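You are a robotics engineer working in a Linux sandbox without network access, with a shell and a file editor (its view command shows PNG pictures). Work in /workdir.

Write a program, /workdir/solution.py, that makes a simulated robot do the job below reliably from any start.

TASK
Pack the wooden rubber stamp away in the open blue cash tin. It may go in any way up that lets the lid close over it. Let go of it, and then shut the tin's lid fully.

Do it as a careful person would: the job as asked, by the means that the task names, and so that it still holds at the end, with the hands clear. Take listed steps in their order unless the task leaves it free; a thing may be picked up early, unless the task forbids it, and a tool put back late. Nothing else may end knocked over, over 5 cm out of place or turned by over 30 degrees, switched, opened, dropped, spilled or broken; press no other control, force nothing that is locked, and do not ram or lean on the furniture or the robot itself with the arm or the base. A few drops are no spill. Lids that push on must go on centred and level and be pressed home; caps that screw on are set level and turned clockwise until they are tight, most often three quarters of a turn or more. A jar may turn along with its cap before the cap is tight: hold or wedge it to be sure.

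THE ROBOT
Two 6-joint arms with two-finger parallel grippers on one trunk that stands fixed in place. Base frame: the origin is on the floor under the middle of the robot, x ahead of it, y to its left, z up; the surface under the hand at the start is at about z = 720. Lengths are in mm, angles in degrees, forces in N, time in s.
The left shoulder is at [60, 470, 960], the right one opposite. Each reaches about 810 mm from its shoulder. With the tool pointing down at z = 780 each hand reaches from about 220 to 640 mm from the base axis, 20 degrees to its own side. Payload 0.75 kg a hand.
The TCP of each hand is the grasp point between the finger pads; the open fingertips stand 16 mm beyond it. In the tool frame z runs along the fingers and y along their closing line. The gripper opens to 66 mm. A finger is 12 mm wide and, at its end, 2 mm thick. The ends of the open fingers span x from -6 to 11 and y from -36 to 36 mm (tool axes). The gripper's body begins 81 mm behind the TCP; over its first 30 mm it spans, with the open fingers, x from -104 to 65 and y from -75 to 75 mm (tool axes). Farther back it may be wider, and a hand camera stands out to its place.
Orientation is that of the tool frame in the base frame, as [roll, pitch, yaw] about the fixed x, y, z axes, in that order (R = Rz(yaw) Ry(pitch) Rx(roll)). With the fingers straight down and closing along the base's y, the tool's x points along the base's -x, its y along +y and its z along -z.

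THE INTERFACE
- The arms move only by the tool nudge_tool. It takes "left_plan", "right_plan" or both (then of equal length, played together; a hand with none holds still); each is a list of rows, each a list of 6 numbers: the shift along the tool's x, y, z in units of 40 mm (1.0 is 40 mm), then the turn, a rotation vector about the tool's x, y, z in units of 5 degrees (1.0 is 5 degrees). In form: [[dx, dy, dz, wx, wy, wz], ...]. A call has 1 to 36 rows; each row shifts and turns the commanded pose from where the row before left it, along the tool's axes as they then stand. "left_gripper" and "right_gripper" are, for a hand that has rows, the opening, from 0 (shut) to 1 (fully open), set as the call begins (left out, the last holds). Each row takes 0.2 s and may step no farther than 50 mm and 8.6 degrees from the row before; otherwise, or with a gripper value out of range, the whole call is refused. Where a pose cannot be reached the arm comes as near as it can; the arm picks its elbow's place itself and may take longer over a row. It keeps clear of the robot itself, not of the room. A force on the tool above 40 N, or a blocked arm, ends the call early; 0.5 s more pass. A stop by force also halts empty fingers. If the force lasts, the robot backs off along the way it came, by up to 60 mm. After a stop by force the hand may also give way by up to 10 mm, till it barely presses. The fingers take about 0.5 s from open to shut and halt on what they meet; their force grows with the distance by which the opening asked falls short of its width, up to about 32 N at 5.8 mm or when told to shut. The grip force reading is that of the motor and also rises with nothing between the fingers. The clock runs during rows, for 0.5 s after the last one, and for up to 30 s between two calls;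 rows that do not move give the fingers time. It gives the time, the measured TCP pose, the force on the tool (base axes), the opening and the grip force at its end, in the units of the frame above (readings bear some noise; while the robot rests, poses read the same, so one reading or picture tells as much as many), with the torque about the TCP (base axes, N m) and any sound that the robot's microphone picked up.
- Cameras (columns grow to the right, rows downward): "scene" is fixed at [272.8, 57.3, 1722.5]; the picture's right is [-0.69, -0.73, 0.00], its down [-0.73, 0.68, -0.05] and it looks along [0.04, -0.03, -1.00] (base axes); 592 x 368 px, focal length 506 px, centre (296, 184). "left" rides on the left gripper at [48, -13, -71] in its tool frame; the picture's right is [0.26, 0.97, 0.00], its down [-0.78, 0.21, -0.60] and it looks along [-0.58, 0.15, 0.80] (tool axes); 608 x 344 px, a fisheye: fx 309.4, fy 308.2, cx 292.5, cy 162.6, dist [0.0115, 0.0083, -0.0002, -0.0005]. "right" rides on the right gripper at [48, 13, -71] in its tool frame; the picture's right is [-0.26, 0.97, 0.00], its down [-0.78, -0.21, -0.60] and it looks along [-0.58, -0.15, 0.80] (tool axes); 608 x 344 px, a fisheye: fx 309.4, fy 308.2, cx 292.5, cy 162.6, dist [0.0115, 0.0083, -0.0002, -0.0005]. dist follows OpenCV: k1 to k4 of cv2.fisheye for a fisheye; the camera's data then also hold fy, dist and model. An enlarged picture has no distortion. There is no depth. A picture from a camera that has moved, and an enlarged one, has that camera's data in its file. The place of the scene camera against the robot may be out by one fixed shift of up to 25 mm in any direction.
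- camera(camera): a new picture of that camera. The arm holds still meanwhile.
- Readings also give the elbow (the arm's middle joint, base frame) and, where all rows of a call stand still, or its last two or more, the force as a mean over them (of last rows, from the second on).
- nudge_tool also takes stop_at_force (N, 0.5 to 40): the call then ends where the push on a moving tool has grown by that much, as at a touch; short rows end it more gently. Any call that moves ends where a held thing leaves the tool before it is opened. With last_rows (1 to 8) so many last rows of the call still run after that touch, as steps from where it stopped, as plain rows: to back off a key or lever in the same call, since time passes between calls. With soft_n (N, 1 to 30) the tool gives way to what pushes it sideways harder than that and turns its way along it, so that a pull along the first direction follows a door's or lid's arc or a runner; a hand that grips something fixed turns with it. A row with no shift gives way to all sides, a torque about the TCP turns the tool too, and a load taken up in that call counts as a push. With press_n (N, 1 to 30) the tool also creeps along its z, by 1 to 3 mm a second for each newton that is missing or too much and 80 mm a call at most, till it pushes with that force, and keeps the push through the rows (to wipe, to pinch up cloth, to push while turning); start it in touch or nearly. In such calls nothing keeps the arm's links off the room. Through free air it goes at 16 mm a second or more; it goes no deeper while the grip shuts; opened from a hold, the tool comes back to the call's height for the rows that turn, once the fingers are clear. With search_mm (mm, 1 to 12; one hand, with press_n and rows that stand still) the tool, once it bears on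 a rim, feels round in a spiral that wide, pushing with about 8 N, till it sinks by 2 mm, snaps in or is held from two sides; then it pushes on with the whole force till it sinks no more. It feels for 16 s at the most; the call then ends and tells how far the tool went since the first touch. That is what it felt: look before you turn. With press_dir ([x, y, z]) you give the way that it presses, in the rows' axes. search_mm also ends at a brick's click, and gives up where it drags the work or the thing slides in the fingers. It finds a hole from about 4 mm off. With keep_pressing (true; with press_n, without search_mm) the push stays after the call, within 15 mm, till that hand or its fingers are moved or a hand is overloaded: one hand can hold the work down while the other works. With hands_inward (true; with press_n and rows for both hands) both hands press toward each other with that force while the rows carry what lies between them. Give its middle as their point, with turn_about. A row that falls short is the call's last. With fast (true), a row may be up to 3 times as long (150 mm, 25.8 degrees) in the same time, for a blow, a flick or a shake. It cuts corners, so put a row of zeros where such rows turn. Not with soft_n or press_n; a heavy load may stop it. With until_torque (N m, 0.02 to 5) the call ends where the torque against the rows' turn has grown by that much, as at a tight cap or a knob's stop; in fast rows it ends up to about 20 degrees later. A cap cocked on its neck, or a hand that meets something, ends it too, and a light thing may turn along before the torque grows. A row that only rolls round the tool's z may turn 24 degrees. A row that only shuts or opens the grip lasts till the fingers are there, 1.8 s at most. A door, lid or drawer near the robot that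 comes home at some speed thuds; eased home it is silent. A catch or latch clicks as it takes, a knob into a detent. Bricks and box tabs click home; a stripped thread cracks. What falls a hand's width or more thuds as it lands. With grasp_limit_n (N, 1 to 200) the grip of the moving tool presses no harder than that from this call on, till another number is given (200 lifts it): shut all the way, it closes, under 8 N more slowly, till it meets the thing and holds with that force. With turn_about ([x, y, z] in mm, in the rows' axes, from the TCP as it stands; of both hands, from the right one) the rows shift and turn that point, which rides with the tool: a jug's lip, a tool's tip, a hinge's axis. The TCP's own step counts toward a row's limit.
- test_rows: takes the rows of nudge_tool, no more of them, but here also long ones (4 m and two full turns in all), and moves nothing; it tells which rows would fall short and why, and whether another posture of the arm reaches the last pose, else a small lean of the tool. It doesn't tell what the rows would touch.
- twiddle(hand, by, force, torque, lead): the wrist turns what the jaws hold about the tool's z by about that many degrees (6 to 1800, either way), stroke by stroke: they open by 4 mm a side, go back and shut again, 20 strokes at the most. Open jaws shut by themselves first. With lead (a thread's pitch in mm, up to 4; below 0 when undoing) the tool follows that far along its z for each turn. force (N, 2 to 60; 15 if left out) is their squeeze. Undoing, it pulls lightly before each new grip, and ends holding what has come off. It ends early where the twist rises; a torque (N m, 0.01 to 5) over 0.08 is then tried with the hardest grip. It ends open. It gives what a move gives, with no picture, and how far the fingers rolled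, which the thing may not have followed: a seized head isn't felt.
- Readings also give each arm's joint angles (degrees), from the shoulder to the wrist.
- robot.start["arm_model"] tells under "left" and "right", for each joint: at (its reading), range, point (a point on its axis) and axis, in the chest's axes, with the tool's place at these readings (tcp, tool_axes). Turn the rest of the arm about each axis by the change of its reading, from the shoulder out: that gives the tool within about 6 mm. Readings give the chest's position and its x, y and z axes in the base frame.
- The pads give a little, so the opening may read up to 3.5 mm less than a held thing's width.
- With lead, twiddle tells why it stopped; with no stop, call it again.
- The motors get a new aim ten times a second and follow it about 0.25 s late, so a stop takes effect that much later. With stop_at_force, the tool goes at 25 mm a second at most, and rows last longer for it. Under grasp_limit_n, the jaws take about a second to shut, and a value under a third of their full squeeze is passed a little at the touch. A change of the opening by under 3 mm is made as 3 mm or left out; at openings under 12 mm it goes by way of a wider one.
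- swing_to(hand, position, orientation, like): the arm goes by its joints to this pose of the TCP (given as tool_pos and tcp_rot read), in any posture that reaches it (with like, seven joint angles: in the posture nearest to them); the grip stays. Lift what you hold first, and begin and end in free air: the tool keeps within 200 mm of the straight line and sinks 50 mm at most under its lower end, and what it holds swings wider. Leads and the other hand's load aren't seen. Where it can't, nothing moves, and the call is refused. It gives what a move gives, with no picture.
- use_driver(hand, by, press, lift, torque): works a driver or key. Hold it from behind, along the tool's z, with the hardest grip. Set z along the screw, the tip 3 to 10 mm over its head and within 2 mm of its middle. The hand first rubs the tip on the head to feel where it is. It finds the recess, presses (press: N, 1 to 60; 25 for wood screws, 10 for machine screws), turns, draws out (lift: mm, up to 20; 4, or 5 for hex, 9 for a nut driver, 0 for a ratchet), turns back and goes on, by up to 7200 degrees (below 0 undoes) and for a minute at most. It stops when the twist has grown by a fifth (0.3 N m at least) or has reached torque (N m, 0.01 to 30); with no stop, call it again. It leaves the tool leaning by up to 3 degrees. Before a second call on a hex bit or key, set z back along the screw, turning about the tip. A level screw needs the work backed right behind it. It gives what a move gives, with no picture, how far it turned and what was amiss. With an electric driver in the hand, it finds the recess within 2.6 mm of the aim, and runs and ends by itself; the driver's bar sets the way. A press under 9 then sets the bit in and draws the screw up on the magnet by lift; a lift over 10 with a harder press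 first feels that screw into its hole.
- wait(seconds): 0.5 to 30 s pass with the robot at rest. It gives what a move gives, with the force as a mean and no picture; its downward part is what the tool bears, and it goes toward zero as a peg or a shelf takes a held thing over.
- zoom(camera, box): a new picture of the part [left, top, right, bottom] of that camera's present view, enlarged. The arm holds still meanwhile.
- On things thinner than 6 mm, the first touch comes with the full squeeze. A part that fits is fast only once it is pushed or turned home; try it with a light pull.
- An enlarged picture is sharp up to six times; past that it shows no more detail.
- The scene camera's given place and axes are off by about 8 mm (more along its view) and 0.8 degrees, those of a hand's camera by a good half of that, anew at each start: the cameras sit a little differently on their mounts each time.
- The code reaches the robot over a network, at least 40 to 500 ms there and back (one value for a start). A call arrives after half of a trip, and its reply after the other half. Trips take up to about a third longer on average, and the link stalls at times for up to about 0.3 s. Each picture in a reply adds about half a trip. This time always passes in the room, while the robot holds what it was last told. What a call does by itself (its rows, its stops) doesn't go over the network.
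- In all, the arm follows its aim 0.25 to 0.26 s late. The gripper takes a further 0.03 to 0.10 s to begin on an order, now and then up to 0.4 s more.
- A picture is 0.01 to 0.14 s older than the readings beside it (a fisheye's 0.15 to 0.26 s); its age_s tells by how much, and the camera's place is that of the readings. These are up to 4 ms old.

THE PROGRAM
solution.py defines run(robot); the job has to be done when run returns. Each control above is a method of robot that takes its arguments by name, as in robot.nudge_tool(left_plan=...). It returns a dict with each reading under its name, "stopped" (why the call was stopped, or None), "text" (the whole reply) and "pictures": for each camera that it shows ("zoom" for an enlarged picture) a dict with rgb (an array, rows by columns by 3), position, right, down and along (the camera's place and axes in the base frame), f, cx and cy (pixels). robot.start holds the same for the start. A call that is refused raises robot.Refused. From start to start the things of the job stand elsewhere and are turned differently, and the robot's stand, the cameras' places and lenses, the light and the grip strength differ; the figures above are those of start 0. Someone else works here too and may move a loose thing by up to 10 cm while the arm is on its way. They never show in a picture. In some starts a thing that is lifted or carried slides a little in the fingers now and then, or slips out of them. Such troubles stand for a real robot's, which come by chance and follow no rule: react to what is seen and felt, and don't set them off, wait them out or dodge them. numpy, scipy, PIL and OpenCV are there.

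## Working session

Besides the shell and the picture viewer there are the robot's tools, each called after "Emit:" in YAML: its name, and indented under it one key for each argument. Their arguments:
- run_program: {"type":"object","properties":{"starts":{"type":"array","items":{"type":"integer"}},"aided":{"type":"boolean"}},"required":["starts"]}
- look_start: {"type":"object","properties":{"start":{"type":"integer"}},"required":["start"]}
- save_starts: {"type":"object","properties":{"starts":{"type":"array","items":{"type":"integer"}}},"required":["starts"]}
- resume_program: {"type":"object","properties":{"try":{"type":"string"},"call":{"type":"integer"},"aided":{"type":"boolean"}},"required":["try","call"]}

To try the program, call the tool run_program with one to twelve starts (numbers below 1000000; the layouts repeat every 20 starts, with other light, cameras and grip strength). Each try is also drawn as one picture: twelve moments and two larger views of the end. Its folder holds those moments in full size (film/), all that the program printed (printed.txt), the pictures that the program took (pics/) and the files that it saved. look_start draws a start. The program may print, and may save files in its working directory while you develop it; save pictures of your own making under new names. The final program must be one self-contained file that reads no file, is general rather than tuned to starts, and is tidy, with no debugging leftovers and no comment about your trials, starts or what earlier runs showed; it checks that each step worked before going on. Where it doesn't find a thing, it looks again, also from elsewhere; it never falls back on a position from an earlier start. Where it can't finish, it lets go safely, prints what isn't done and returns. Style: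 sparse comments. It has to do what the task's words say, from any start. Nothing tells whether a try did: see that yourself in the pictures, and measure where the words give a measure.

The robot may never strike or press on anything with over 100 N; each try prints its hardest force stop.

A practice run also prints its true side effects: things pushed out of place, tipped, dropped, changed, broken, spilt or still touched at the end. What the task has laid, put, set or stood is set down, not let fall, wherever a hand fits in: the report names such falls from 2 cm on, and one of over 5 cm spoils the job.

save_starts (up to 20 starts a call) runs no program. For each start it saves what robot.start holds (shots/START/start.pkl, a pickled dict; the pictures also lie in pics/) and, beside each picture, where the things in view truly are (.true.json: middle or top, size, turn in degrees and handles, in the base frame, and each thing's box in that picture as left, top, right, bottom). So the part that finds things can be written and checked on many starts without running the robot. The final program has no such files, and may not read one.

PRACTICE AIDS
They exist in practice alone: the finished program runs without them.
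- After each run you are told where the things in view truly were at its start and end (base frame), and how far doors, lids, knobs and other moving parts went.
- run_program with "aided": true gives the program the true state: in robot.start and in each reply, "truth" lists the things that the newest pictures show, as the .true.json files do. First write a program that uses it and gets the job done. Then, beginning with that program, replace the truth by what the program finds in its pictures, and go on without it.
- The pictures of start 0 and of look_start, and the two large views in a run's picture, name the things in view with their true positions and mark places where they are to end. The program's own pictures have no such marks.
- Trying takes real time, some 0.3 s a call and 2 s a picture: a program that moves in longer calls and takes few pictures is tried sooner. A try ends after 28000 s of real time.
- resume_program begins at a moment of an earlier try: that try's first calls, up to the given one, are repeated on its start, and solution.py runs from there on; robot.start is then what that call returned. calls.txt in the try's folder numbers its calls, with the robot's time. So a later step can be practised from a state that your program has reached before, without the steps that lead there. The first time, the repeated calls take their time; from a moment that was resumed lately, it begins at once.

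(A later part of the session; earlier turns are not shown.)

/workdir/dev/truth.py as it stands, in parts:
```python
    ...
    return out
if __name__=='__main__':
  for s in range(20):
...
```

```bash
cd /workdir; ls runs runs/002_start0 runs/002_start0/*/; cut -c1-200 runs/002_start0/calls.txt; grep -v -E "chest|elbow|torque|grip_force|opening" runs/002_start0/printed.txt | cut -c1-700 | head -50
```

```text
runs:
002_start0

runs/002_start0:
calls.txt
film
film.png
pics
printed.txt
solution.py

runs/002_start0/film/:
00_0s.png
01_0s.png
02_5s.png
03_5s.png
04_6s.png
05_6s.png
06_11s.png
07_11s.png
08_16s.png
09_16s.png
10_19s.png
11_19s.png

runs/002_start0/pics/:
000_left.json
000_left.png
000_right.json
000_right.png
000_scene.json
000_scene.png
005_scene.json
005_scene.png
006_zoom.json
006_zoom.png
007_zoom.json
007_zoom.png
012_right.json
012_right.png
013_zoom.json
013_zoom.png
016_right.json
016_right.png
017_zoom.json
017_zoom.png
019_right.json
019_right.png
1 2.8 s nudge_tool
2 3.8 s nudge_tool
3 5.3 s nudge_tool
4 5.6 s camera
5 6.1 s zoom
6 6.5 s zoom
7 7.0 s test_rows
8 7.4 s test_rows
9 10.9 s nudge_tool
10 11.2 s camera
11 11.7 s zoom
12 15.9 s nudge_tool
13 16.2 s camera
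14 16.6 s zoom
15 18.6 s nudge_tool
16 19.0 s camera
[{'name': 'rubber stamp', 'centre': [307.0, -163.0, 759.0], 'size': [62.0, 32.0, 78.0], 'yaw': 97.0, 'tilt': 0, 'foot_top_z': [720.0, 798.0], 'handles': [[307.0, -163.0, 781.0]]}, {'name': 'cash tin', 'top': [455.0, 37.0, 724.0], 'size': [234.0, 152.0], 'yaw': 170.0}, {'name': 'cash tin lid', 'centre': [477.0, 165.0, 854.0], 'handles': [[479.0, 172.0, 940.0]], 'moves': 'turns', 'axis': [-0.99, 0.17, 0.0], 'pivot': [470.0, 122.0, 774.0], 'now': 105.0, 'shut_open': [0.0, 105.0]}, {'name': 'cash tin', 'centre': [455.0, 37.0, 746.0], 'size': [250.0, 168.0, 53.0], 'yaw': 170.0, 'tilt': 0, 'foot_top_z': [720.0, 773.0]}, {'name': 'bench scale tare button', 'centre': [514.0, 275.0, 739.0], 'handles'
t: 2.8
left_tool_pos: [251.6, 399.3, 1099.8]
left_tcp_rot: [-179.7, 0.2, -179.8]
left_ft_force: [8.3, -5.0, 6.8]
left_joint angles: [20.0, -28.9, 0.0, 109.7, 0.3, 99.0, 20.2]
right_tool_pos: [252.0, -396.2, 1099.3]
right_tcp_rot: [179.4, 0.1, -179.9]
right_ft_force: [10.5, 4.7, 6.9]
right_joint angles: [20.5, -28.6, 0.0, 109.6, 0.5, 98.8, 20.4]
left joints allow a turn about the tool's z of: [190.0, -150.0]
right joints allow a turn about the tool's z of: [150.0, -190.0]
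t: 3.8
left_tool_pos: [251.1, 400.8, 1100.0]
left_tcp_rot: [-179.7, 0.1, -179.7]
left_ft_force: [7.8, -4.7, 5.2]
left_mean force: [8.19, -5.1, 5.25]
left_joint angles: [19.6, -29.0, 0.0, 109.7, 0.3, 99.1, 19.9]
right_tool_pos: [251.6, -397.4, 1099.3]
right_tcp_rot: [179.4, 0.0, 180.0]
right_ft_force: [9.0, 5.9, 5.5]
right_mean force: [10.09, 5.4, 6.03]
right_joint angles: [20.1, -28.8, 0.0, 109.7, 0.6, 98.9, 20.2]
left joints allow a turn about the tool's z of: [190.0, -150.0]
right joints allow a turn about the tool's z of: [150.0, -190.0]
t: 5.3
left_tool_pos: [250.9, 400.9, 1099.8]
left_tcp_rot: [-179.7, 0.0, -179.7]
left_ft_force: [7.5, -4.9, 4.0]
left_mean force: [8.04, -4.54, 4.43]
left_joint angles: [19.6, -29.0, 0.0, 109.8, 0.3, 99.1, 19.9]
right_tool_pos: [251.4, -397.5, 1099.2]
right_tcp_rot: [179.4, 0.0, 180.0]
right_ft_force: [9.8, 4.9, 4.7]
right_mean force: [9.03, 5.48, 4.96]
right_joint angles: [20.1, -28.8, 0.0, 109.7, 0.6, 98.9, 20.2]
left joints allow a turn about the tool's z of: [190.0, -150.0]
right joints allow a turn about the tool's z of: [150.0, -190.0]
taken dict_keys(['stopped', 'text', 'taken', 'truth', 'pictures'])
6.13 times; it has an f, cx and cy of its own {'position': array([ 272.8,   57.3, 1722.5]), 'right': array([-0.6854, -0.7282,  0.    ]), 'down': array([-0.7273,  0.6846, -0.0485]), 'along': array([ 0.0353, -0.0332, -0.9988]), 'f': 3100.6, 'cx': -139.5, 'cy': 601.1, 'age_s': 0.037, 'rgb': (368, 592, 3)}
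1.67 times; it has an f, cx and cy of its own {'position': array([ 272.8,   57.3, 1722.5]), 'right': array([-0.6854, -0.7282,  0.    ]), 'down': array([-0.7273,  0.6846, -0.0485]), 'along': array([ 0.0353, -0.0332, -0.9988]), 'f': 845.6, 'cx': 458.3, 'cy': 232.5, 'age_s': 0.062, 'rgb': (368, 592, 3)}
{'stopped': None, 'text': 'every row is in reach', 'every row is in reach': '', 'truth': [{'name': 'rubber stamp', 'centre': [307.0, -163.0, 759.0], 'size': [62.0, 32.0, 78.0], 'yaw': 97.0, 'tilt': 0, 'foot_top_z': [720.0, 798.0], 'handles': [[307.0, -163.0, 781.0]]}, {'name': 'cash tin', 'top': [455.0, 37.0, 724.0], 'size': [234.0, 152.0], 'yaw': 170.0}, {'name': 'cash tin lid', 'centre': [477.0, 165.0, 854.0], 'handles': [[479.0, 172.0, 940.0]], 'moves': 'turns', 'axis': [-0.99, 0.17, 0.0], 'pivot': [470.0, 122.0, 774.0], 'now': 105.0, 'shut_open': [0.0, 105.0]}], 'pictures': {}}
{'stopped': None, 'text': 'right hand would fall short: row 3, 4 (row 3: the arm is stretched; short by 76.0 mm and 0.0 degrees; no clear posture reaches the last pose from here)', 'right hand would fall short': 'row 3, 4 (row 3: the arm is stretched; short by 76.0 mm and 0.0 degrees; no clear posture reaches the last pose from here)', 'truth': [{'name': 'rubber stamp', 'centre': [307.0, -163.0, 759.0], 'size': [62.0, 32.0, 78.0], 'yaw': 97.0, 'tilt': 0, 'foot_top_z': [720.0, 798.0], 'handles': [[307.0, -163.0, 781.0]]}, {'name': 'cash tin', 'top': [455.0, 37.0, 724.0], 'size': [234.0, 152.0], 'yaw': 170.0}, {'name': 'cash tin lid', 'centre': [477.0, 165.0, 854.0], 'handles': [[479.0, 172.0,
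t: 10.9
left_tool_pos: [250.4, 401.1, 1099.4]
left_tcp_rot: [-179.7, -0.1, -179.7]
left_ft_force: [5.5, -2.9, 2.3]
left_joint angles: [19.6, -29.1, 0.0, 109.9, 0.3, 99.2, 19.9]
right_tool_pos: [305.5, -165.5, 893.4]
right_tcp_rot: [179.8, 0.0, 179.9]
```

View /workdir/runs/002_start0/film.png

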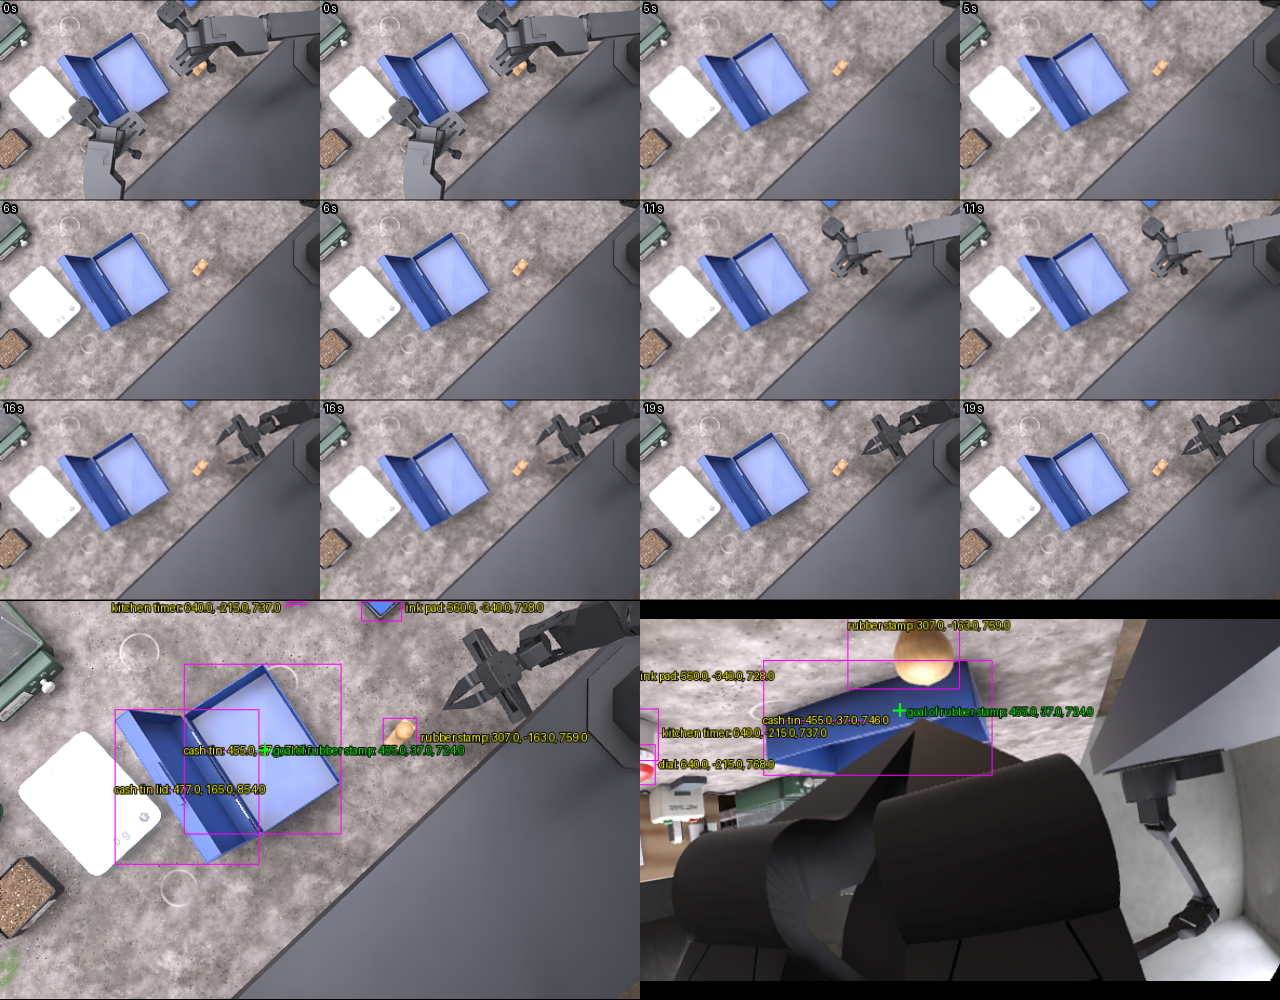

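```bash
cd /workdir; cat > dev/mont.py <<'E'
import sys,cv2,numpy as np,os
def mont(files,out,cols=2,w=608,h=380,labels=None):
    ims=[]
    for i,f in enumerate(files):
        im=cv2.imread(f) if isinstance(f,str) else f
        s=min(w/im.shape[1],h/im.shape[0]); im=cv2.resize(im,None,fx=s,fy=s,interpolation=cv2.INTER_AREA if s<1 else cv2.INTER_CUBIC)
        c=np.zeros((h,w,3),np.uint8); c[:im.shape[0],:im.shape[1]]=im[:h,:w]
        lab=labels[i] if labels else (os.path.basename(f) if isinstance(f,str) else str(i))
        cv2.putText(c,lab,(4,16),0,0.5,(0,0,0),3);cv2.putText(c,lab,(4,16),0,0.5,(0,255,255),1); ims.append(c)
    while len(ims)%cols: ims.append(ims[0]*0)
    cv2.imwrite(out,np.vstack([np.hstack(ims[i:i+cols]) for i in range(0,len(ims),cols)]))
if __name__=='__main__':
    cols=int(sys.argv[1]); w=1216//cols
    mont(sys.argv[2:],'/workdir/dev/v.png',cols,w,int(w*0.625))
E
P=runs/002_start0/pics; python3 dev/mont.py 2 $P/006_zoom.png $P/007_zoom.png $P/012_right.png $P/013_zoom.png $P/016_right.png $P/019_right.png
```

```text
(no output)
```

View /workdir/dev/v.png

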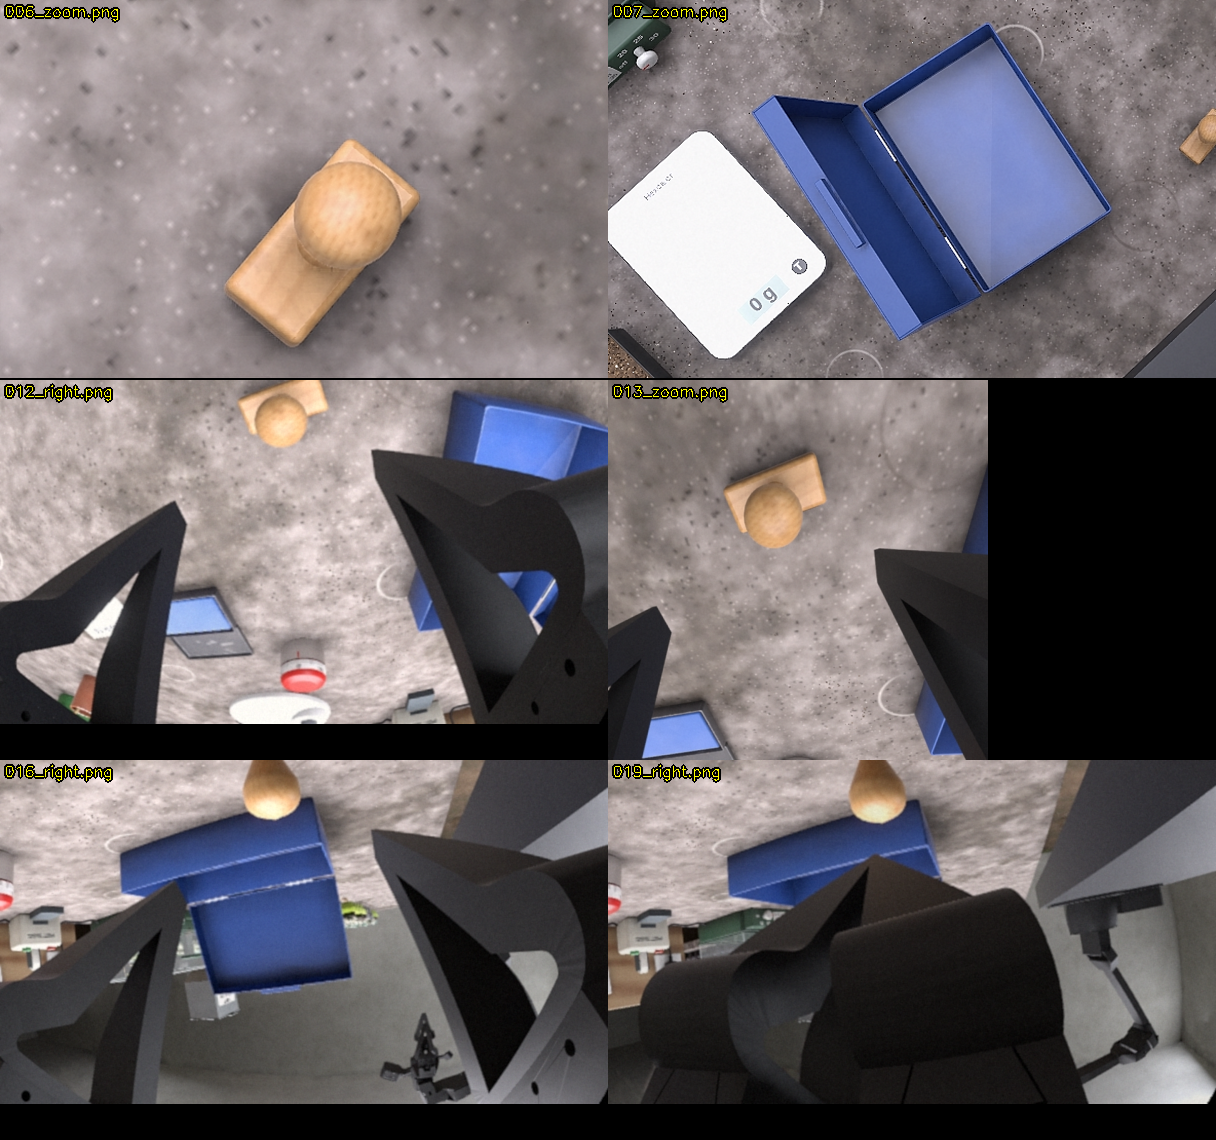

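```bash
cd /workdir; cat > dev/lib0.py <<'E'
import numpy as np, pickle, cv2
from scipy.spatial.transform import Rotation as Ro
def Rz(a): return Ro.from_euler('z',a,degrees=True).as_matrix()
def Ry(a): return Ro.from_euler('y',a,degrees=True).as_matrix()
def Rx(a): return Ro.from_euler('x',a,degrees=True).as_matrix()
D=np.diag([-1.,1,-1])
def fk(h,q):
    s=1 if h=='right' else -1
    S=np.array([60,-470*s,960.])
    R=Rz(s*q[0])@Ry(q[1]);e=S+R@[60,0,300];R=R@Ry(q[2]);w=e+R@[0,0,300]
    R=R@Rz(s*q[3])@Ry(q[4])@Rz(s*q[5]);return w+R@[0,0,200],R
def ik(h,p,R,br=1):
    s=1 if h=='right' else -1
    w=p-200*R[:,2]-np.array([60,-470*s,960.]);a=np.degrees(np.arctan2(w[1],w[0]));d=np.linalg.norm(w);L1=np.hypot(60,300);L2=300
    t=np.degrees(np.arctan2(np.hypot(w[0],w[1]),w[2]))
    b=np.degrees(np.arccos((L1**2+d*d-L2**2)/(2*L1*d)));c=np.degrees(np.arccos((L2**2+d*d-L1**2)/(2*L2*d)))
    q1=t-b-np.degrees(np.arctan2(60,300));q2=t+c-q1
    M=(Rz(a)@Ry(t+c)).T@R
    return np.array([s*a,q1,q2,s*np.degrees(np.arctan2(br*M[1,2],br*M[0,2])),br*np.degrees(np.arccos(M[2,2])),s*np.degrees(np.arctan2(br*M[2,1],-br*M[2,0]))])
class Arm:
    def __init__(s,robot,h):
        s.robot=robot;s.h=h;s.r=robot.start;s.p,s.R=s.meas()
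    def meas(s): return np.array(s.r[s.h+'_tool_pos']),Ro.from_euler('xyz',s.r[s.h+'_tcp_rot'],degrees=True).as_matrix()
    def q(s): return np.delete(s.r[s.h+'_joint angles'],2)
    def path(s,poses,grip=None,**kw):
        rows=[]
        for p,R in poses:
            rows.append([float(x) for x in list(s.R.T@(p-s.p)/40)+list(Ro.from_matrix(s.R.T@R).as_rotvec(degrees=True)/5)]);s.p,s.R=np.array(p,float),R
        for i in range(0,len(rows),36):
            a={s.h+'_plan':rows[i:i+36]}
            if grip is not None:a[s.h+'_gripper']=grip
            s.r=s.robot.nudge_tool(**a,**kw)
            if s.r['stopped']:break
        p,R=s.meas()
        extra={k:v for k,v in s.r.items() if not k.startswith(('left','right','chest')) and k not in('t','text','truth','pictures','stopped')}
        print(s.h,'t',s.r['t'],'p',p,'err',(p-s.p).round(1),np.degrees(Ro.from_matrix(R@s.R.T).magnitude()).round(1),'F',s.r[s.h+'_ft_force'],'q',s.q().round(),'open',s.r[s.h+'_opening'],s.r['stopped'] or '',extra or '')
        if s.r['stopped']: s.p,s.R=p,R
        return s.r
    def line(s,p,R=None,step=30,n=None,**kw):
        R=s.R if R is None else R;p=np.array(p,float);rv=Ro.from_matrix(s.R.T@R).as_rotvec()
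        n=n or int(max(1,np.ceil(np.linalg.norm(p-s.p)/step),np.ceil(np.degrees(np.linalg.norm(rv))/7)))
        return s.path([(s.p+(p-s.p)*k/n,s.R@Ro.from_rotvec(rv*k/n).as_matrix()) for k in range(1,n+1)],**kw)
    def joint(s,p,R,br=1,**kw):
        q0=ik(s.h,s.p,s.R,np.sign(s.q()[4]));q1=ik(s.h,np.array(p,float),R,br);print('  want q',q1.round())
        n=int(np.ceil(np.abs(q1-q0).dot([1.5,1.5,1.2,1,1,1])/8))+1
        return s.path([fk(s.h,q0+(q1-q0)*k/n) for k in range(1,n+1)],**kw)
def proj(c,P):
    d=np.array(P)-c['position'];return np.array([c['cx']+c['f']*d@c['right']/(d@c['along']),c['cy']+c['f']*d@c['down']/(d@c['along'])])
def szoom(robot,P,w):
    u=proj(robot.start['pictures']['scene'],P);h=w*368/592
    return robot.zoom(camera='scene',box=[int(u[0]-w/2),int(u[1]-h/2),int(u[0]+w/2),int(u[1]+h/2)])
def TR(r): return {t['name']:t for t in r['truth']}
E
python3 - <<'E'
import sys;sys.path.insert(0,'dev')
from lib0 import *
for s in (0,5,7):
  d=pickle.load(open(f'shots/{s}/start.pkl','rb'))
  for h in('left','right'):
    m=d['arm_model'][h];q=np.delete(m['at'],2);p,R=fk(h,q);print((p-[0,0,960]-m['tcp']).round(1),np.abs(R.T-m['tool_axes']).max().round(4),np.abs(R-m['tool_axes']).max().round(4),(ik(h,p,R)-q).round(2))
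E
cat dev/lib0.py - > solution.py <<'E'
def run(robot):
    L=Arm(robot,'left');A=Arm(robot,'right')
    L.line([250,400,1100],D)
    z=np.array([0,1,0.])
    for x,g in (([0,0,1],1),([1,0,0],1),([0,0,-1],0.48),([0,0,-1],0)):
        x=np.array(x,float);R=np.c_[x,np.cross(z,x),z]
        A.joint([350,170,1100],R,grip=g);A.line(A.p,n=3)
        r=szoom(robot,[350,70,1100],300);pickle.dump((A.meas(),r['pictures']['zoom']),open(f'g_{int(x[0])}{int(x[2])}_{g}.pkl','wb'))
    A.joint([300,-200,1000],D,grip=1)
    A.joint([440,-90,850],Rz(45)@Ry(-65)@D,br=-1)
    A.joint([300,-200,1000],D,grip=1)
    A.joint([440,-90,850],Rz(60)@Ry(-65)@D,br=-1)
    robot.camera(camera='left')
    A.joint([250,-400,1100],D,grip=1)
    T=TR(robot.camera(camera='scene'));lid=T['cash tin lid'];piv=np.array(lid['pivot']);ax=Rz(T['cash tin']['yaw'])[:,0];fr=np.cross([0,0,1],ax)
    up=np.array([0,0,1.])
    def at(a,u,h):
        a=np.radians(a);return piv+u*(np.cos(a)*fr+np.sin(a)*up)+h*(-np.sin(a)*fr+np.cos(a)*up)
    az=np.degrees(np.arctan2(fr[1],fr[0]));R=Rz(az)@Ry(-30)@D
    L.joint(at(105,150,130)+[0,0,100],Rz(az)@D,grip=1)
    robot.camera(camera='left')
    L.line(at(105,150,130),Rz(az)@Ry(-15)@D)
    robot.camera(camera='left')
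    L.line(at(105,150,70),R,grip=0)
    for a in (105,100,95,90,85,80,70,60):
        L.line(at(a,150,38),R,step=6)
        T=TR(robot.camera(camera='scene'));print(a,T['cash tin lid']['now'],T['cash tin'])
E
```

```text
[ 0.2 -0.3 -0.4] 0.001 0.018 [ 0.  0. -0.  0. -0.  0.]
[ 0.2  0.3 -0.5] 0.0008 0.013 [ 0. -0.  0.  0. -0.  0.]
[ 0.2 -0.3 -0.3] 0.001 0.0134 [-0. -0.  0. -0.  0. -0.]
[ 0.2  0.4 -0.4] 0.0008 0.0156 [ 0. -0.  0.  0.  0.  0.]
[ 0.3 -0.2 -0.3] 0.0008 0.0172 [ 0.  0.  0.  0. -0.  0.]
[ 0.1  0.3 -0.6] 0.0009 0.0149 [ 0.  0. -0.  0.  0.  0.]
```

Emit:
run_program:
  starts: [0]
  aided: true

```text
start 0: the program ran to its end; ended at 102 s after 43 calls; force stops 0; side effects: none; picture: runs/003_start0/film.png
truly, at the start (base frame, mm): rubber stamp middle [307.0, -163.0, 759.0], turned 97.0 degrees; cash tin top [455.0, 37.0, 724.0], turned 170.0 degrees; cash tin lid middle [477.0, 165.0, 854.0], turned to 105.0 degrees (shut 0.0, open 105.0); cash tin middle [455.0, 37.0, 746.0], turned 170.0 degrees; bench scale tare button middle [514.0, 275.0, 739.0], slid to -0.0 (shut 0.0, open 2.0); dial middle [640.0, -215.0, 768.0], turned to 0.0 degrees (shut 0.0, open 355.0); kitchen timer middle [640.0, -215.0, 737.0], turned -90.0 degrees; ink pad middle [560.0, -340.0, 728.0], turned -90.0 degrees
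truly, at the end (base frame, mm): rubber stamp middle [307.0, -163.0, 759.0], turned 97.0 degrees; cash tin top [455.0, 37.0, 724.0], turned 170.0 degrees; cash tin lid middle [455.0, 34.0, 796.0], turned to -0.0 degrees (shut 0.0, open 105.0); cash tin middle [455.0, 37.0, 746.0], turned 170.0 degrees; bench scale tare button middle [514.0, 275.0, 739.0], slid to -0.0 (shut 0.0, open 2.0); bench scale middle [600.0, 330.0, 729.0], turned -90.0 degrees; dial middle [640.0, -215.0, 768.0], turned to 0.0 degrees (shut 0.0, open 355.0); kitchen timer middle [640.0, -215.0, 737.0], turned -90.0 degrees; thermostat dial middle [807.0, 242.0, 743.0], turned to 0.0 degrees (shut 0.0, open 180.0)
truly, parts that move: cash tin lid turns from 0 (shut) to 105 (open) degrees: 105 at the start, -0 to 105 on the way, -0 at the end; bench scale tare button slides from 0 (shut) to 2 (open) mm: -0 at the start, -0 to -0 on the way, -0 at the end; dial turns from 0 (shut) to 355 (open) degrees: 0 at the start, 0 to 0 on the way, 0 at the end; plant mister trigger turns from 0 (shut) to 20 (open) degrees: -0 at the start, -0 to -0 on the way, -0 at the end; thermostat dial turns from 0 (shut) to 180 (open) degrees: 0 at the start, 0 to 0 on the way, 0 at the end
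 err [-1.9  1.7  1.5] 0.9 F [-17.2, 7.8, -3.9] q [ 23.  24.  70.   0.  86. -77.] open 66.0  
left t 83.3 p [498.6 282.6 891.9] err [ 0.1 -1.3  6.7] 0.5 F [3.1, -0.8, 5.6] q [ 17.  27.  85.  16.  66. -90.] open 66.0  
left t 85.3 p [489.1 229.2 905.3] err [0.6 2.4 4.5] 0.7 F [4.2, 0.2, 6.2] q [ 18.  28.  86.  33.  65. -96.] open 0.0  
left t 87.3 p [480.8 197.4 910.5] err [-2.3  1.   1.4] 0.3 F [-15.7, 6.8, 0.0] q [ 22.  28.  84.  33.  65. -92.] open 0.0  
105 105.0 {'name': 'cash tin', 'centre': [455.0, 37.0, 746.0], 'size': [250.0, 168.0, 53.0], 'yaw': 170.0, 'tilt': 0, 'foot_top_z': [720.0, 773.0]}
left t 89.2 p [480.9 188.1 916.4] err [-0.1  3.6  1.3] 0.4 F [-16.4, 8.0, -1.8] q [ 23.  28.  83.  32.  66. -90.] open 0.0  
100 102.1 {'name': 'cash tin', 'centre': [455.0, 37.0, 746.0], 'size': [250.0, 168.0, 53.0], 'yaw': 170.0, 'tilt': 0, 'foot_top_z': [720.0, 773.0]}
left t 91.1 p [479.4 175.4 921.8] err [0.6 3.2 1.7] 0.4 F [-16.4, 9.7, -2.4] q [ 24.  28.  81.  32.  66. -88.] open 0.0  
95 96.6 {'name': 'cash tin', 'centre': [455.0, 37.0, 746.0], 'size': [250.0, 168.0, 53.0], 'yaw': 170.0, 'tilt': 0, 'foot_top_z': [720.0, 773.0]}
left t 93.0 p [477.6 162.1 926.2] err [1.  2.7 2.2] 0.4 F [-16.4, 8.8, -2.2] q [ 26.  29.  79.  32.  66. -86.] open 0.0  
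90 91.3 {'name': 'cash tin', 'centre': [455.0, 37.0, 746.0], 'size': [250.0, 168.0, 53.0], 'yaw': 170.0, 'tilt': 0, 'foot_top_z': [720.0, 773.0]}
left t 94.9 p [475.  148.8 927.9] err [0.7 2.4 1.2] 0.3 F [-17.3, 11.1, -2.5] q [ 27.  30.  78.  32.  66. -84.] open 0.0  
85 85.8 {'name': 'cash tin', 'centre': [455.0, 37.0, 746.0], 'size': [250.0, 168.0, 53.0], 'yaw': 170.0, 'tilt': 0, 'foot_top_z': [720.0, 773.0]}
left t 96.9 p [472.4 134.9 930.6] err [0.4 1.7 2.3] 0.3 F [-17.6, 10.6, -2.3] q [ 29.  30.  76.  31.  66. -82.] open 0.0  
80 80.4 {'name': 'cash tin', 'centre': [455.0, 37.0, 746.0], 'size': [250.0, 168.0, 53.0], 'yaw': 170.0, 'tilt': 0, 'foot_top_z': [720.0, 773.0]}
left t 99.2 p [464.5 109.1 929.2] err [-2.8  2.5  1.2] 0.4 F [-15.8, 11.1, -1.4] q [ 32.  32.  74.  31.  66. -79.] open 0.0  
70 -0.0 {'name': 'cash tin', 'centre': [455.0, 37.0, 746.0], 'size': [250.0, 168.0, 53.0], 'yaw': 170.0, 'tilt': 0, 'foot_top_z': [720.0, 773.0]}
left t 101.5 p [461.   83.4 925.5] err [-1.7  2.9  2.6] 0.4 F [-15.9, 12.1, -1.4] q [ 34.  34.  70.  30.  66. -76.] open 0.0  
60 -0.0 {'name': 'cash tin', 'centre': [455.0, 37.0, 746.0], 'size': [250.0, 168.0, 53.0], 'yaw': 170.0, 'tilt': 0, 'foot_top_z': [720.0, 773.0]}
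```

```bash
cd /workdir; head -32 runs/003_start0/printed.txt; ls runs/003_start0 runs/003_start0/pics | tr '\n' ' '; cat > dev/grid.py <<'E'
import sys;sys.path.insert(0,'dev')
from lib0 import *
import glob
from mont import mont
ims=[];labs=[]
for f in sorted(glob.glob('runs/003_start0/**/g_*.pkl',recursive=True)):
    (p,R),c=pickle.load(open(f,'rb'))
    k=0 if abs(R[2,0])<0.5 else 1
    zs=np.arange(-260,50,0.5);us=np.arange(-125,100,0.5)
    Z,U=np.meshgrid(zs,us);P=p+Z[...,None]*R[:,2]+U[...,None]*R[:,k]
    d=P-c['position'];u=c['cx']+c['f']*(d@c['right'])/(d@c['along']);v=c['cy']+c['f']*(d@c['down'])/(d@c['along'])
    im=cv2.remap(c['rgb'][...,::-1].copy(),u.astype('f4'),v.astype('f4'),cv2.INTER_CUBIC)
    im=(255*(im/255.)**0.7).astype('u1')
    for z in range(-240,50,20):
        x=int((z+260)*2)
        for w in range(-120,100,20): cv2.circle(im,(x,int((w+125)*2)),1,(0,255,255) if z and w else (0,0,255),-1)
        if z%40==0: cv2.putText(im,str(z),(x-12,445),0,0.35,(0,255,0))
    for w in range(-120,100,20): cv2.putText(im,str(w),(588,int((w+125)*2)+3),0,0.35,(0,255,0))
    ims.append(im);labs.append(f[-14:]+' xy'[k+1])
mont(ims,'dev/v.png',2,620,450,labs)
E
python3 dev/grid.py
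```

```text
left t 2.6 p [ 251.6  398.5 1098.9] err [ 1.6 -1.5 -1.1] 0.5 F [8.3, -4.9, 6.8] q [ 20. -29. 110.   0.  99.  20.] open 66.0  
  want q [ 57.  38.  63. 106.  35.  70.]
right t 9.4 p [ 350.9  167.6 1104. ] err [ 0.9 -2.4  4. ] 0.7 F [-8.3, -15.2, 1.4] q [ 56.  38.  63. 106.  35.  71.] open 66.0  
right t 10.8 p [ 351.3  168.  1104.1] err [ 1.3 -2.   4.1] 0.5 F [-7.2, -12.0, 2.7] q [ 56.  38.  63. 106.  35.  70.] open 66.0  
  want q [ 57.  38.  63. 106.  35. 160.]
right t 14.7 p [ 350.8  169.  1102.7] err [ 0.8 -1.   2.7] 1.0 F [1.0, -0.1, 2.0] q [ 57.  38.  63. 106.  35. 160.] open 66.0  
right t 16.1 p [ 350.7  169.1 1102.4] err [ 0.7 -0.9  2.4] 0.8 F [-0.7, -1.2, 2.0] q [ 57.  38.  63. 106.  35. 160.] open 66.0  
  want q [  57.   38.   63.  106.   35. -110.]
right t 24.4 p [ 350.4  169.7 1101.7] err [ 0.4 -0.3  1.7] 0.1 F [-0.3, -1.6, 3.0] q [  57.   38.   63.  106.   35. -109.] open 32.0  
right t 25.8 p [ 350.4  169.8 1101.5] err [ 0.4 -0.2  1.5] 0.2 F [-0.7, -0.8, 1.0] q [  57.   38.   63.  106.   35. -109.] open 32.0  
  want q [  57.   38.   63.  106.   35. -110.]
right t 27.7 p [ 350.7  169.8 1102.2] err [ 0.7 -0.2  2.2] 0.4 F [0.6, -0.1, 3.1] q [  57.   38.   63.  107.   35. -110.] open 0.0  
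right t 29.2 p [ 350.7  169.8 1101.9] err [ 0.7 -0.2  1.9] 0.3 F [1.0, 1.5, 2.1] q [  57.   38.   63.  107.   35. -110.] open 0.0  
  want q [ 48.   1. 100.   0.  79.  48.]
right t 42.3 p [ 300.6 -195.6  995.5] err [ 0.6  4.4 -4.5] 0.9 F [9.9, 14.4, 1.2] q [48.  3. 99.  1. 79. 48.] open 65.8  
  want q [ 45.  30. 119.   0. -34.   0.]
right t 49.4 p [441.3 -85.7 859. ] err [1.3 4.3 9. ] 0.9 F [2.4, 2.9, 5.6] q [ 45.  29. 118.  -0. -33.   0.] open 65.8  
  want q [ 48.   1. 100.   0.  79.  48.]
right t 56.2 p [ 299.6 -200.7  991.4] err [-0.4 -0.7 -8.6] 1.1 F [1.0, 0.6, -8.4] q [ 48.   2. 100.   0.  78.  48.] open 65.8  
  want q [ 38.  31. 117. -36. -36.  20.]
right t 63.8 p [440.7 -85.9 858.7] err [0.7 4.1 8.7] 0.8 F [1.9, 3.2, 5.5] q [ 38.  30. 116. -36. -36.  21.] open 65.8  
  want q [ 20. -29. 110.   0.  99.  20.]
right t 73.7 p [ 250.3 -399.  1094.7] err [ 0.3  1.  -5.3] 0.9 F [1.0, 2.8, -9.4] q [ 20. -29. 110.   1.  99.  20.] open 65.8  
  want q [ 23.  24.  70.  -0.  85. -77.]
left t 81.3 p [496.6 285.6 986.7] err [-1.9  1.7  1.5] 0.9 F [-17.2, 7.8, -3.9] q [ 23.  24.  70.   0.  86. -77.] open 66.0  
left t 83.3 p [498.6 282.6 891.9] err [ 0.1 -1.3  6.7] 0.5 F [3.1, -0.8, 5.6] q [ 17.  27.  85.  16.  66. -90.] open 66.0  
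left t 85.3 p [489.1 229.2 905.3] err [0.6 2.4 4.5] 0.7 F [4.2, 0.2, 6.2] q [ 18.  28.  86.  33.  65. -96.] open 0.0  
left t 87.3 p [480.8 197.4 910.5] err [-2.3  1.   1.4] 0.3 F [-15.7, 6.8, 0.0] q [ 22.  28.  84.  33.  65. -92.] open 0.0  
105 105.0 {'name': 'cash tin', 'centre': [455.0, 37.0, 746.0], 'size': [250.0, 168.0, 53.0], 'yaw': 170.0, 'tilt': 0, 'foot_top_z': [720.0, 773.0]}
left t 89.2 p [480.9 188.1 916.4] err [-0.1  3.6  1.3] 0.4 F [-16.4, 8.0, -1.8] q [ 23.  28.  83.  32.  66. -90.] open 0.0  
100 102.1 {'name': 'cash tin', 'centre': [455.0, 37.0, 746.0], 'size': [250.0, 168.0, 53.0], 'yaw': 170.0, 'tilt': 0, 'foot_top_z': [720.0, 773.0]}
left t 91.1 p [479.4 175.4 921.8] err [0.6 3.2 1.7] 0.4 F [-16.4, 9.7, -2.4] q [ 24.  28.  81.  32.  66. -88.] open 0.0  
runs/003_start0: calls.txt film film.png g_0-1_0.48.pkl g_0-1_0.pkl g_01_1.pkl g_10_1.pkl pics printed.txt solution.py  runs/003_start0/pics: 000_left.json 000_left.png 000_right.json 000_right.png 000_scene.json 000_scene.png 005_zoom.json 005_zoom.png 009_zoom.json 009_zoom.png 013_zoom.json 013_zoom.png 016_zoom.json 016_zoom.png 027_left.json 027_left.png 031_scene.json 031_scene.png 034_left.json 034_left.png 036_left.json 036_left.png 040_scene.json 040_scene.png 042_scene.json 042_scene.png 044_scene.json 044_scene.png 046_scene.json 046_scene.png 048_scene.json 048_scene.png 050_scene.json 050_scene.png 052_scene.json 052_scene.png 054_scene.json 054_scene.png 
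```

View /workdir/dev/v.png

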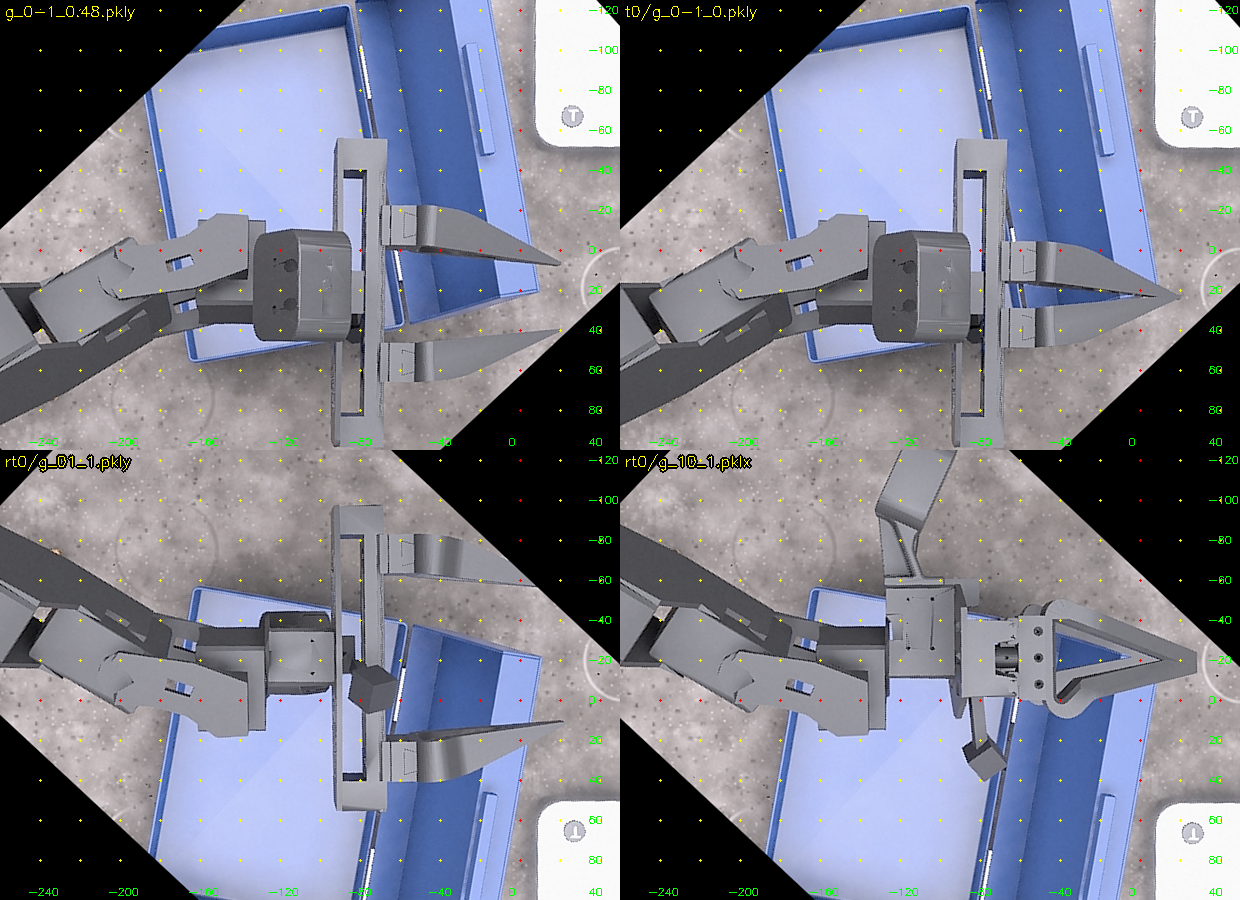

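```bash
cd /workdir; P=runs/003_start0/pics; python3 dev/mont.py 2 $P/034_left.png $P/036_left.png $P/050_scene.png $P/054_scene.png
```

```text
(no output)
```

View /workdir/dev/v.png

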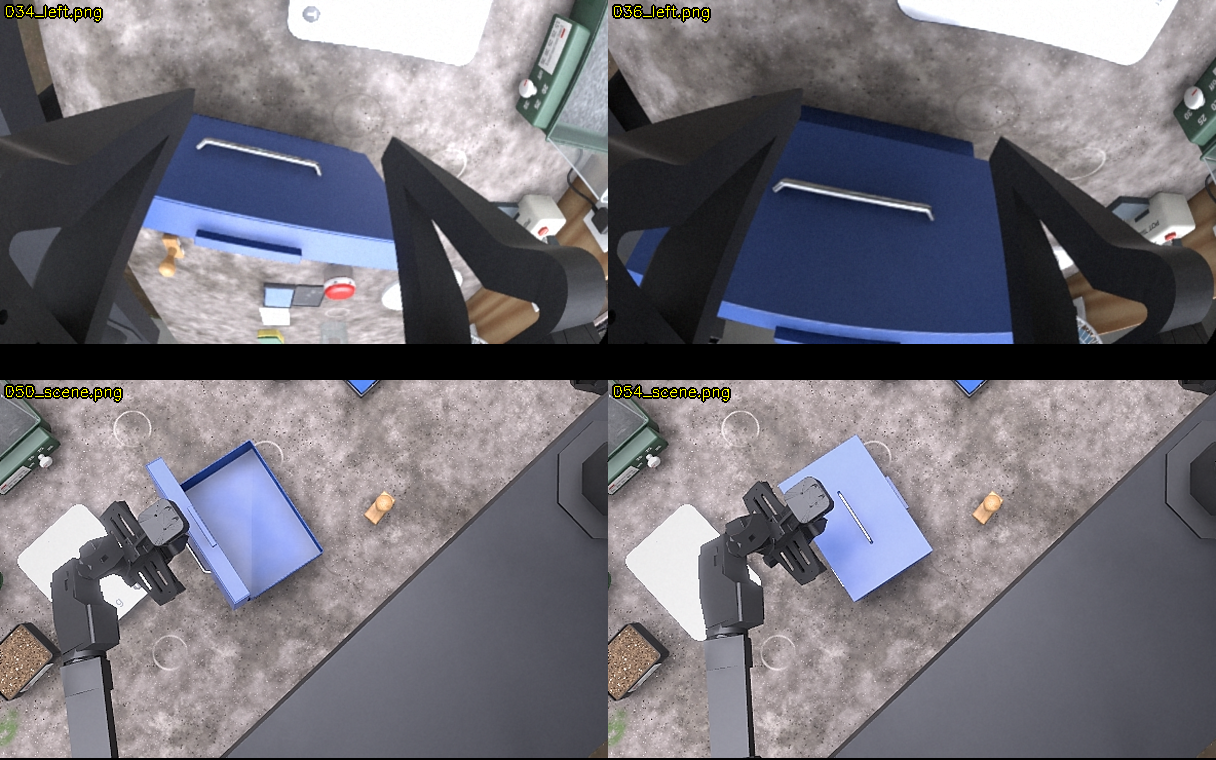

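```bash
cd /workdir; python3 - <<'E'
import pickle,numpy as np
def bp(s,u,v,z):
    c=pickle.load(open(f'shots/{s}/start.pkl','rb'))['pictures']['scene'];u*=592/640;v*=368/400
    d=c['along']+c['right']*(u-c['cx'])/c['f']+c['down']*(v-c['cy'])/c['f'];return (c['position']+d*(z-c['position'][2])/d[2]).round()[:2]
for z in (720,760,800,830):
    print(z,'top',bp(14,55,92,z),bp(14,548,165,z),bp(7,80,197,z),bp(7,600,365,z),bp(0,400,250,z),bp(19,320,103,z),bp(12,320,110,z),bp(3,300,138,z),'bot',bp(14,58,105,z),bp(19,320,120,z),bp(12,320,126,z))
E
cat dev/lib0.py - > solution.py <<'E'
def run(robot):
    L=Arm(robot,'left');A=Arm(robot,'right');log=[]
    def keep(tag,r,arm=None):
        log.append(dict(tag=tag,pic=list(r['pictures'].values())[0],truth=r['truth'],pose=arm.meas() if arm else None,q=arm.q() if arm else None,hand=arm.h if arm else None))
    L.joint([230,420,1100],D);A.joint([230,-420,1100],D)
    r=robot.camera(camera='scene');keep('scene',r);T=TR(r)
    st=np.array(T['rubber stamp']['centre']);tin=np.array(T['cash tin']['centre'])
    keep('szoom',szoom(robot,st,110))
    k=st+[0,0,22]
    for az,tilt,d in ((0,0,110),(60,35,70),(100,50,90),(20,50,60)):
        R=Rz(az)@Ry(-tilt)@D
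        A.joint(k-R[:,2]*d+R[:,0]*25,R,grip=1);A.line(A.p,n=1)
        keep('stamp',robot.camera(camera='right'),A)
        keep('stampz',robot.zoom(camera='right',box=[130,0,440,120]),A)
    A.line(A.p+[0,0,150]);A.joint([230,-420,1100],D)
    for arm in (A,L):
        s=1 if arm is A else -1
        for az,tilt,z in ((45*s,0,1030),(-30*s,0,1000),(100*s,15,1010),(45*s,-25,1000)):
            R=Rz(az)@Ry(-tilt)@D
            v=R@[-0.3,0,0.95];p=tin+[0,0,40]-v*(z+70-786)/-v[2]-R@[48,0,-71]
            if np.isnan(ik(arm.h,p,R)).any(): continue
            arm.joint(p,R);arm.line(arm.p,n=1)
            keep('tin',robot.camera(camera=arm.h),arm)
        keep('tinz',robot.zoom(camera=arm.h,box=[60,0,540,200]),arm)
        arm.joint([230,-420*s,1100],D)
    pickle.dump(log,open('log.pkl','wb'))
E
```

```text
720 top [ 134. -647.] [116. 658.] [170. 667.] [ 177. -655.] [142. -20.] [142.  53.] [  96. -164.] [115. -76.] bot [ 170. -626.] [180.  52.] [ 138. -156.]
760 top [ 153. -621.] [136. 644.] [168. 648.] [ 175. -635.] [147. -17.] [164.  53.] [ 118. -160.] [125. -72.] bot [ 188. -601.] [201.  52.] [ 158. -152.]
800 top [ 173. -595.] [156. 629.] [166. 628.] [ 172. -615.] [152. -14.] [186.  52.] [ 140. -156.] [134. -69.] bot [ 206. -576.] [221.  52.] [ 178. -148.]
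830 top [ 187. -576.] [171. 618.] [164. 613.] [ 170. -600.] [156. -12.] [202.  52.] [ 156. -152.] [142. -67.] bot [ 220. -557.] [236.  51.] [ 193. -146.]
```

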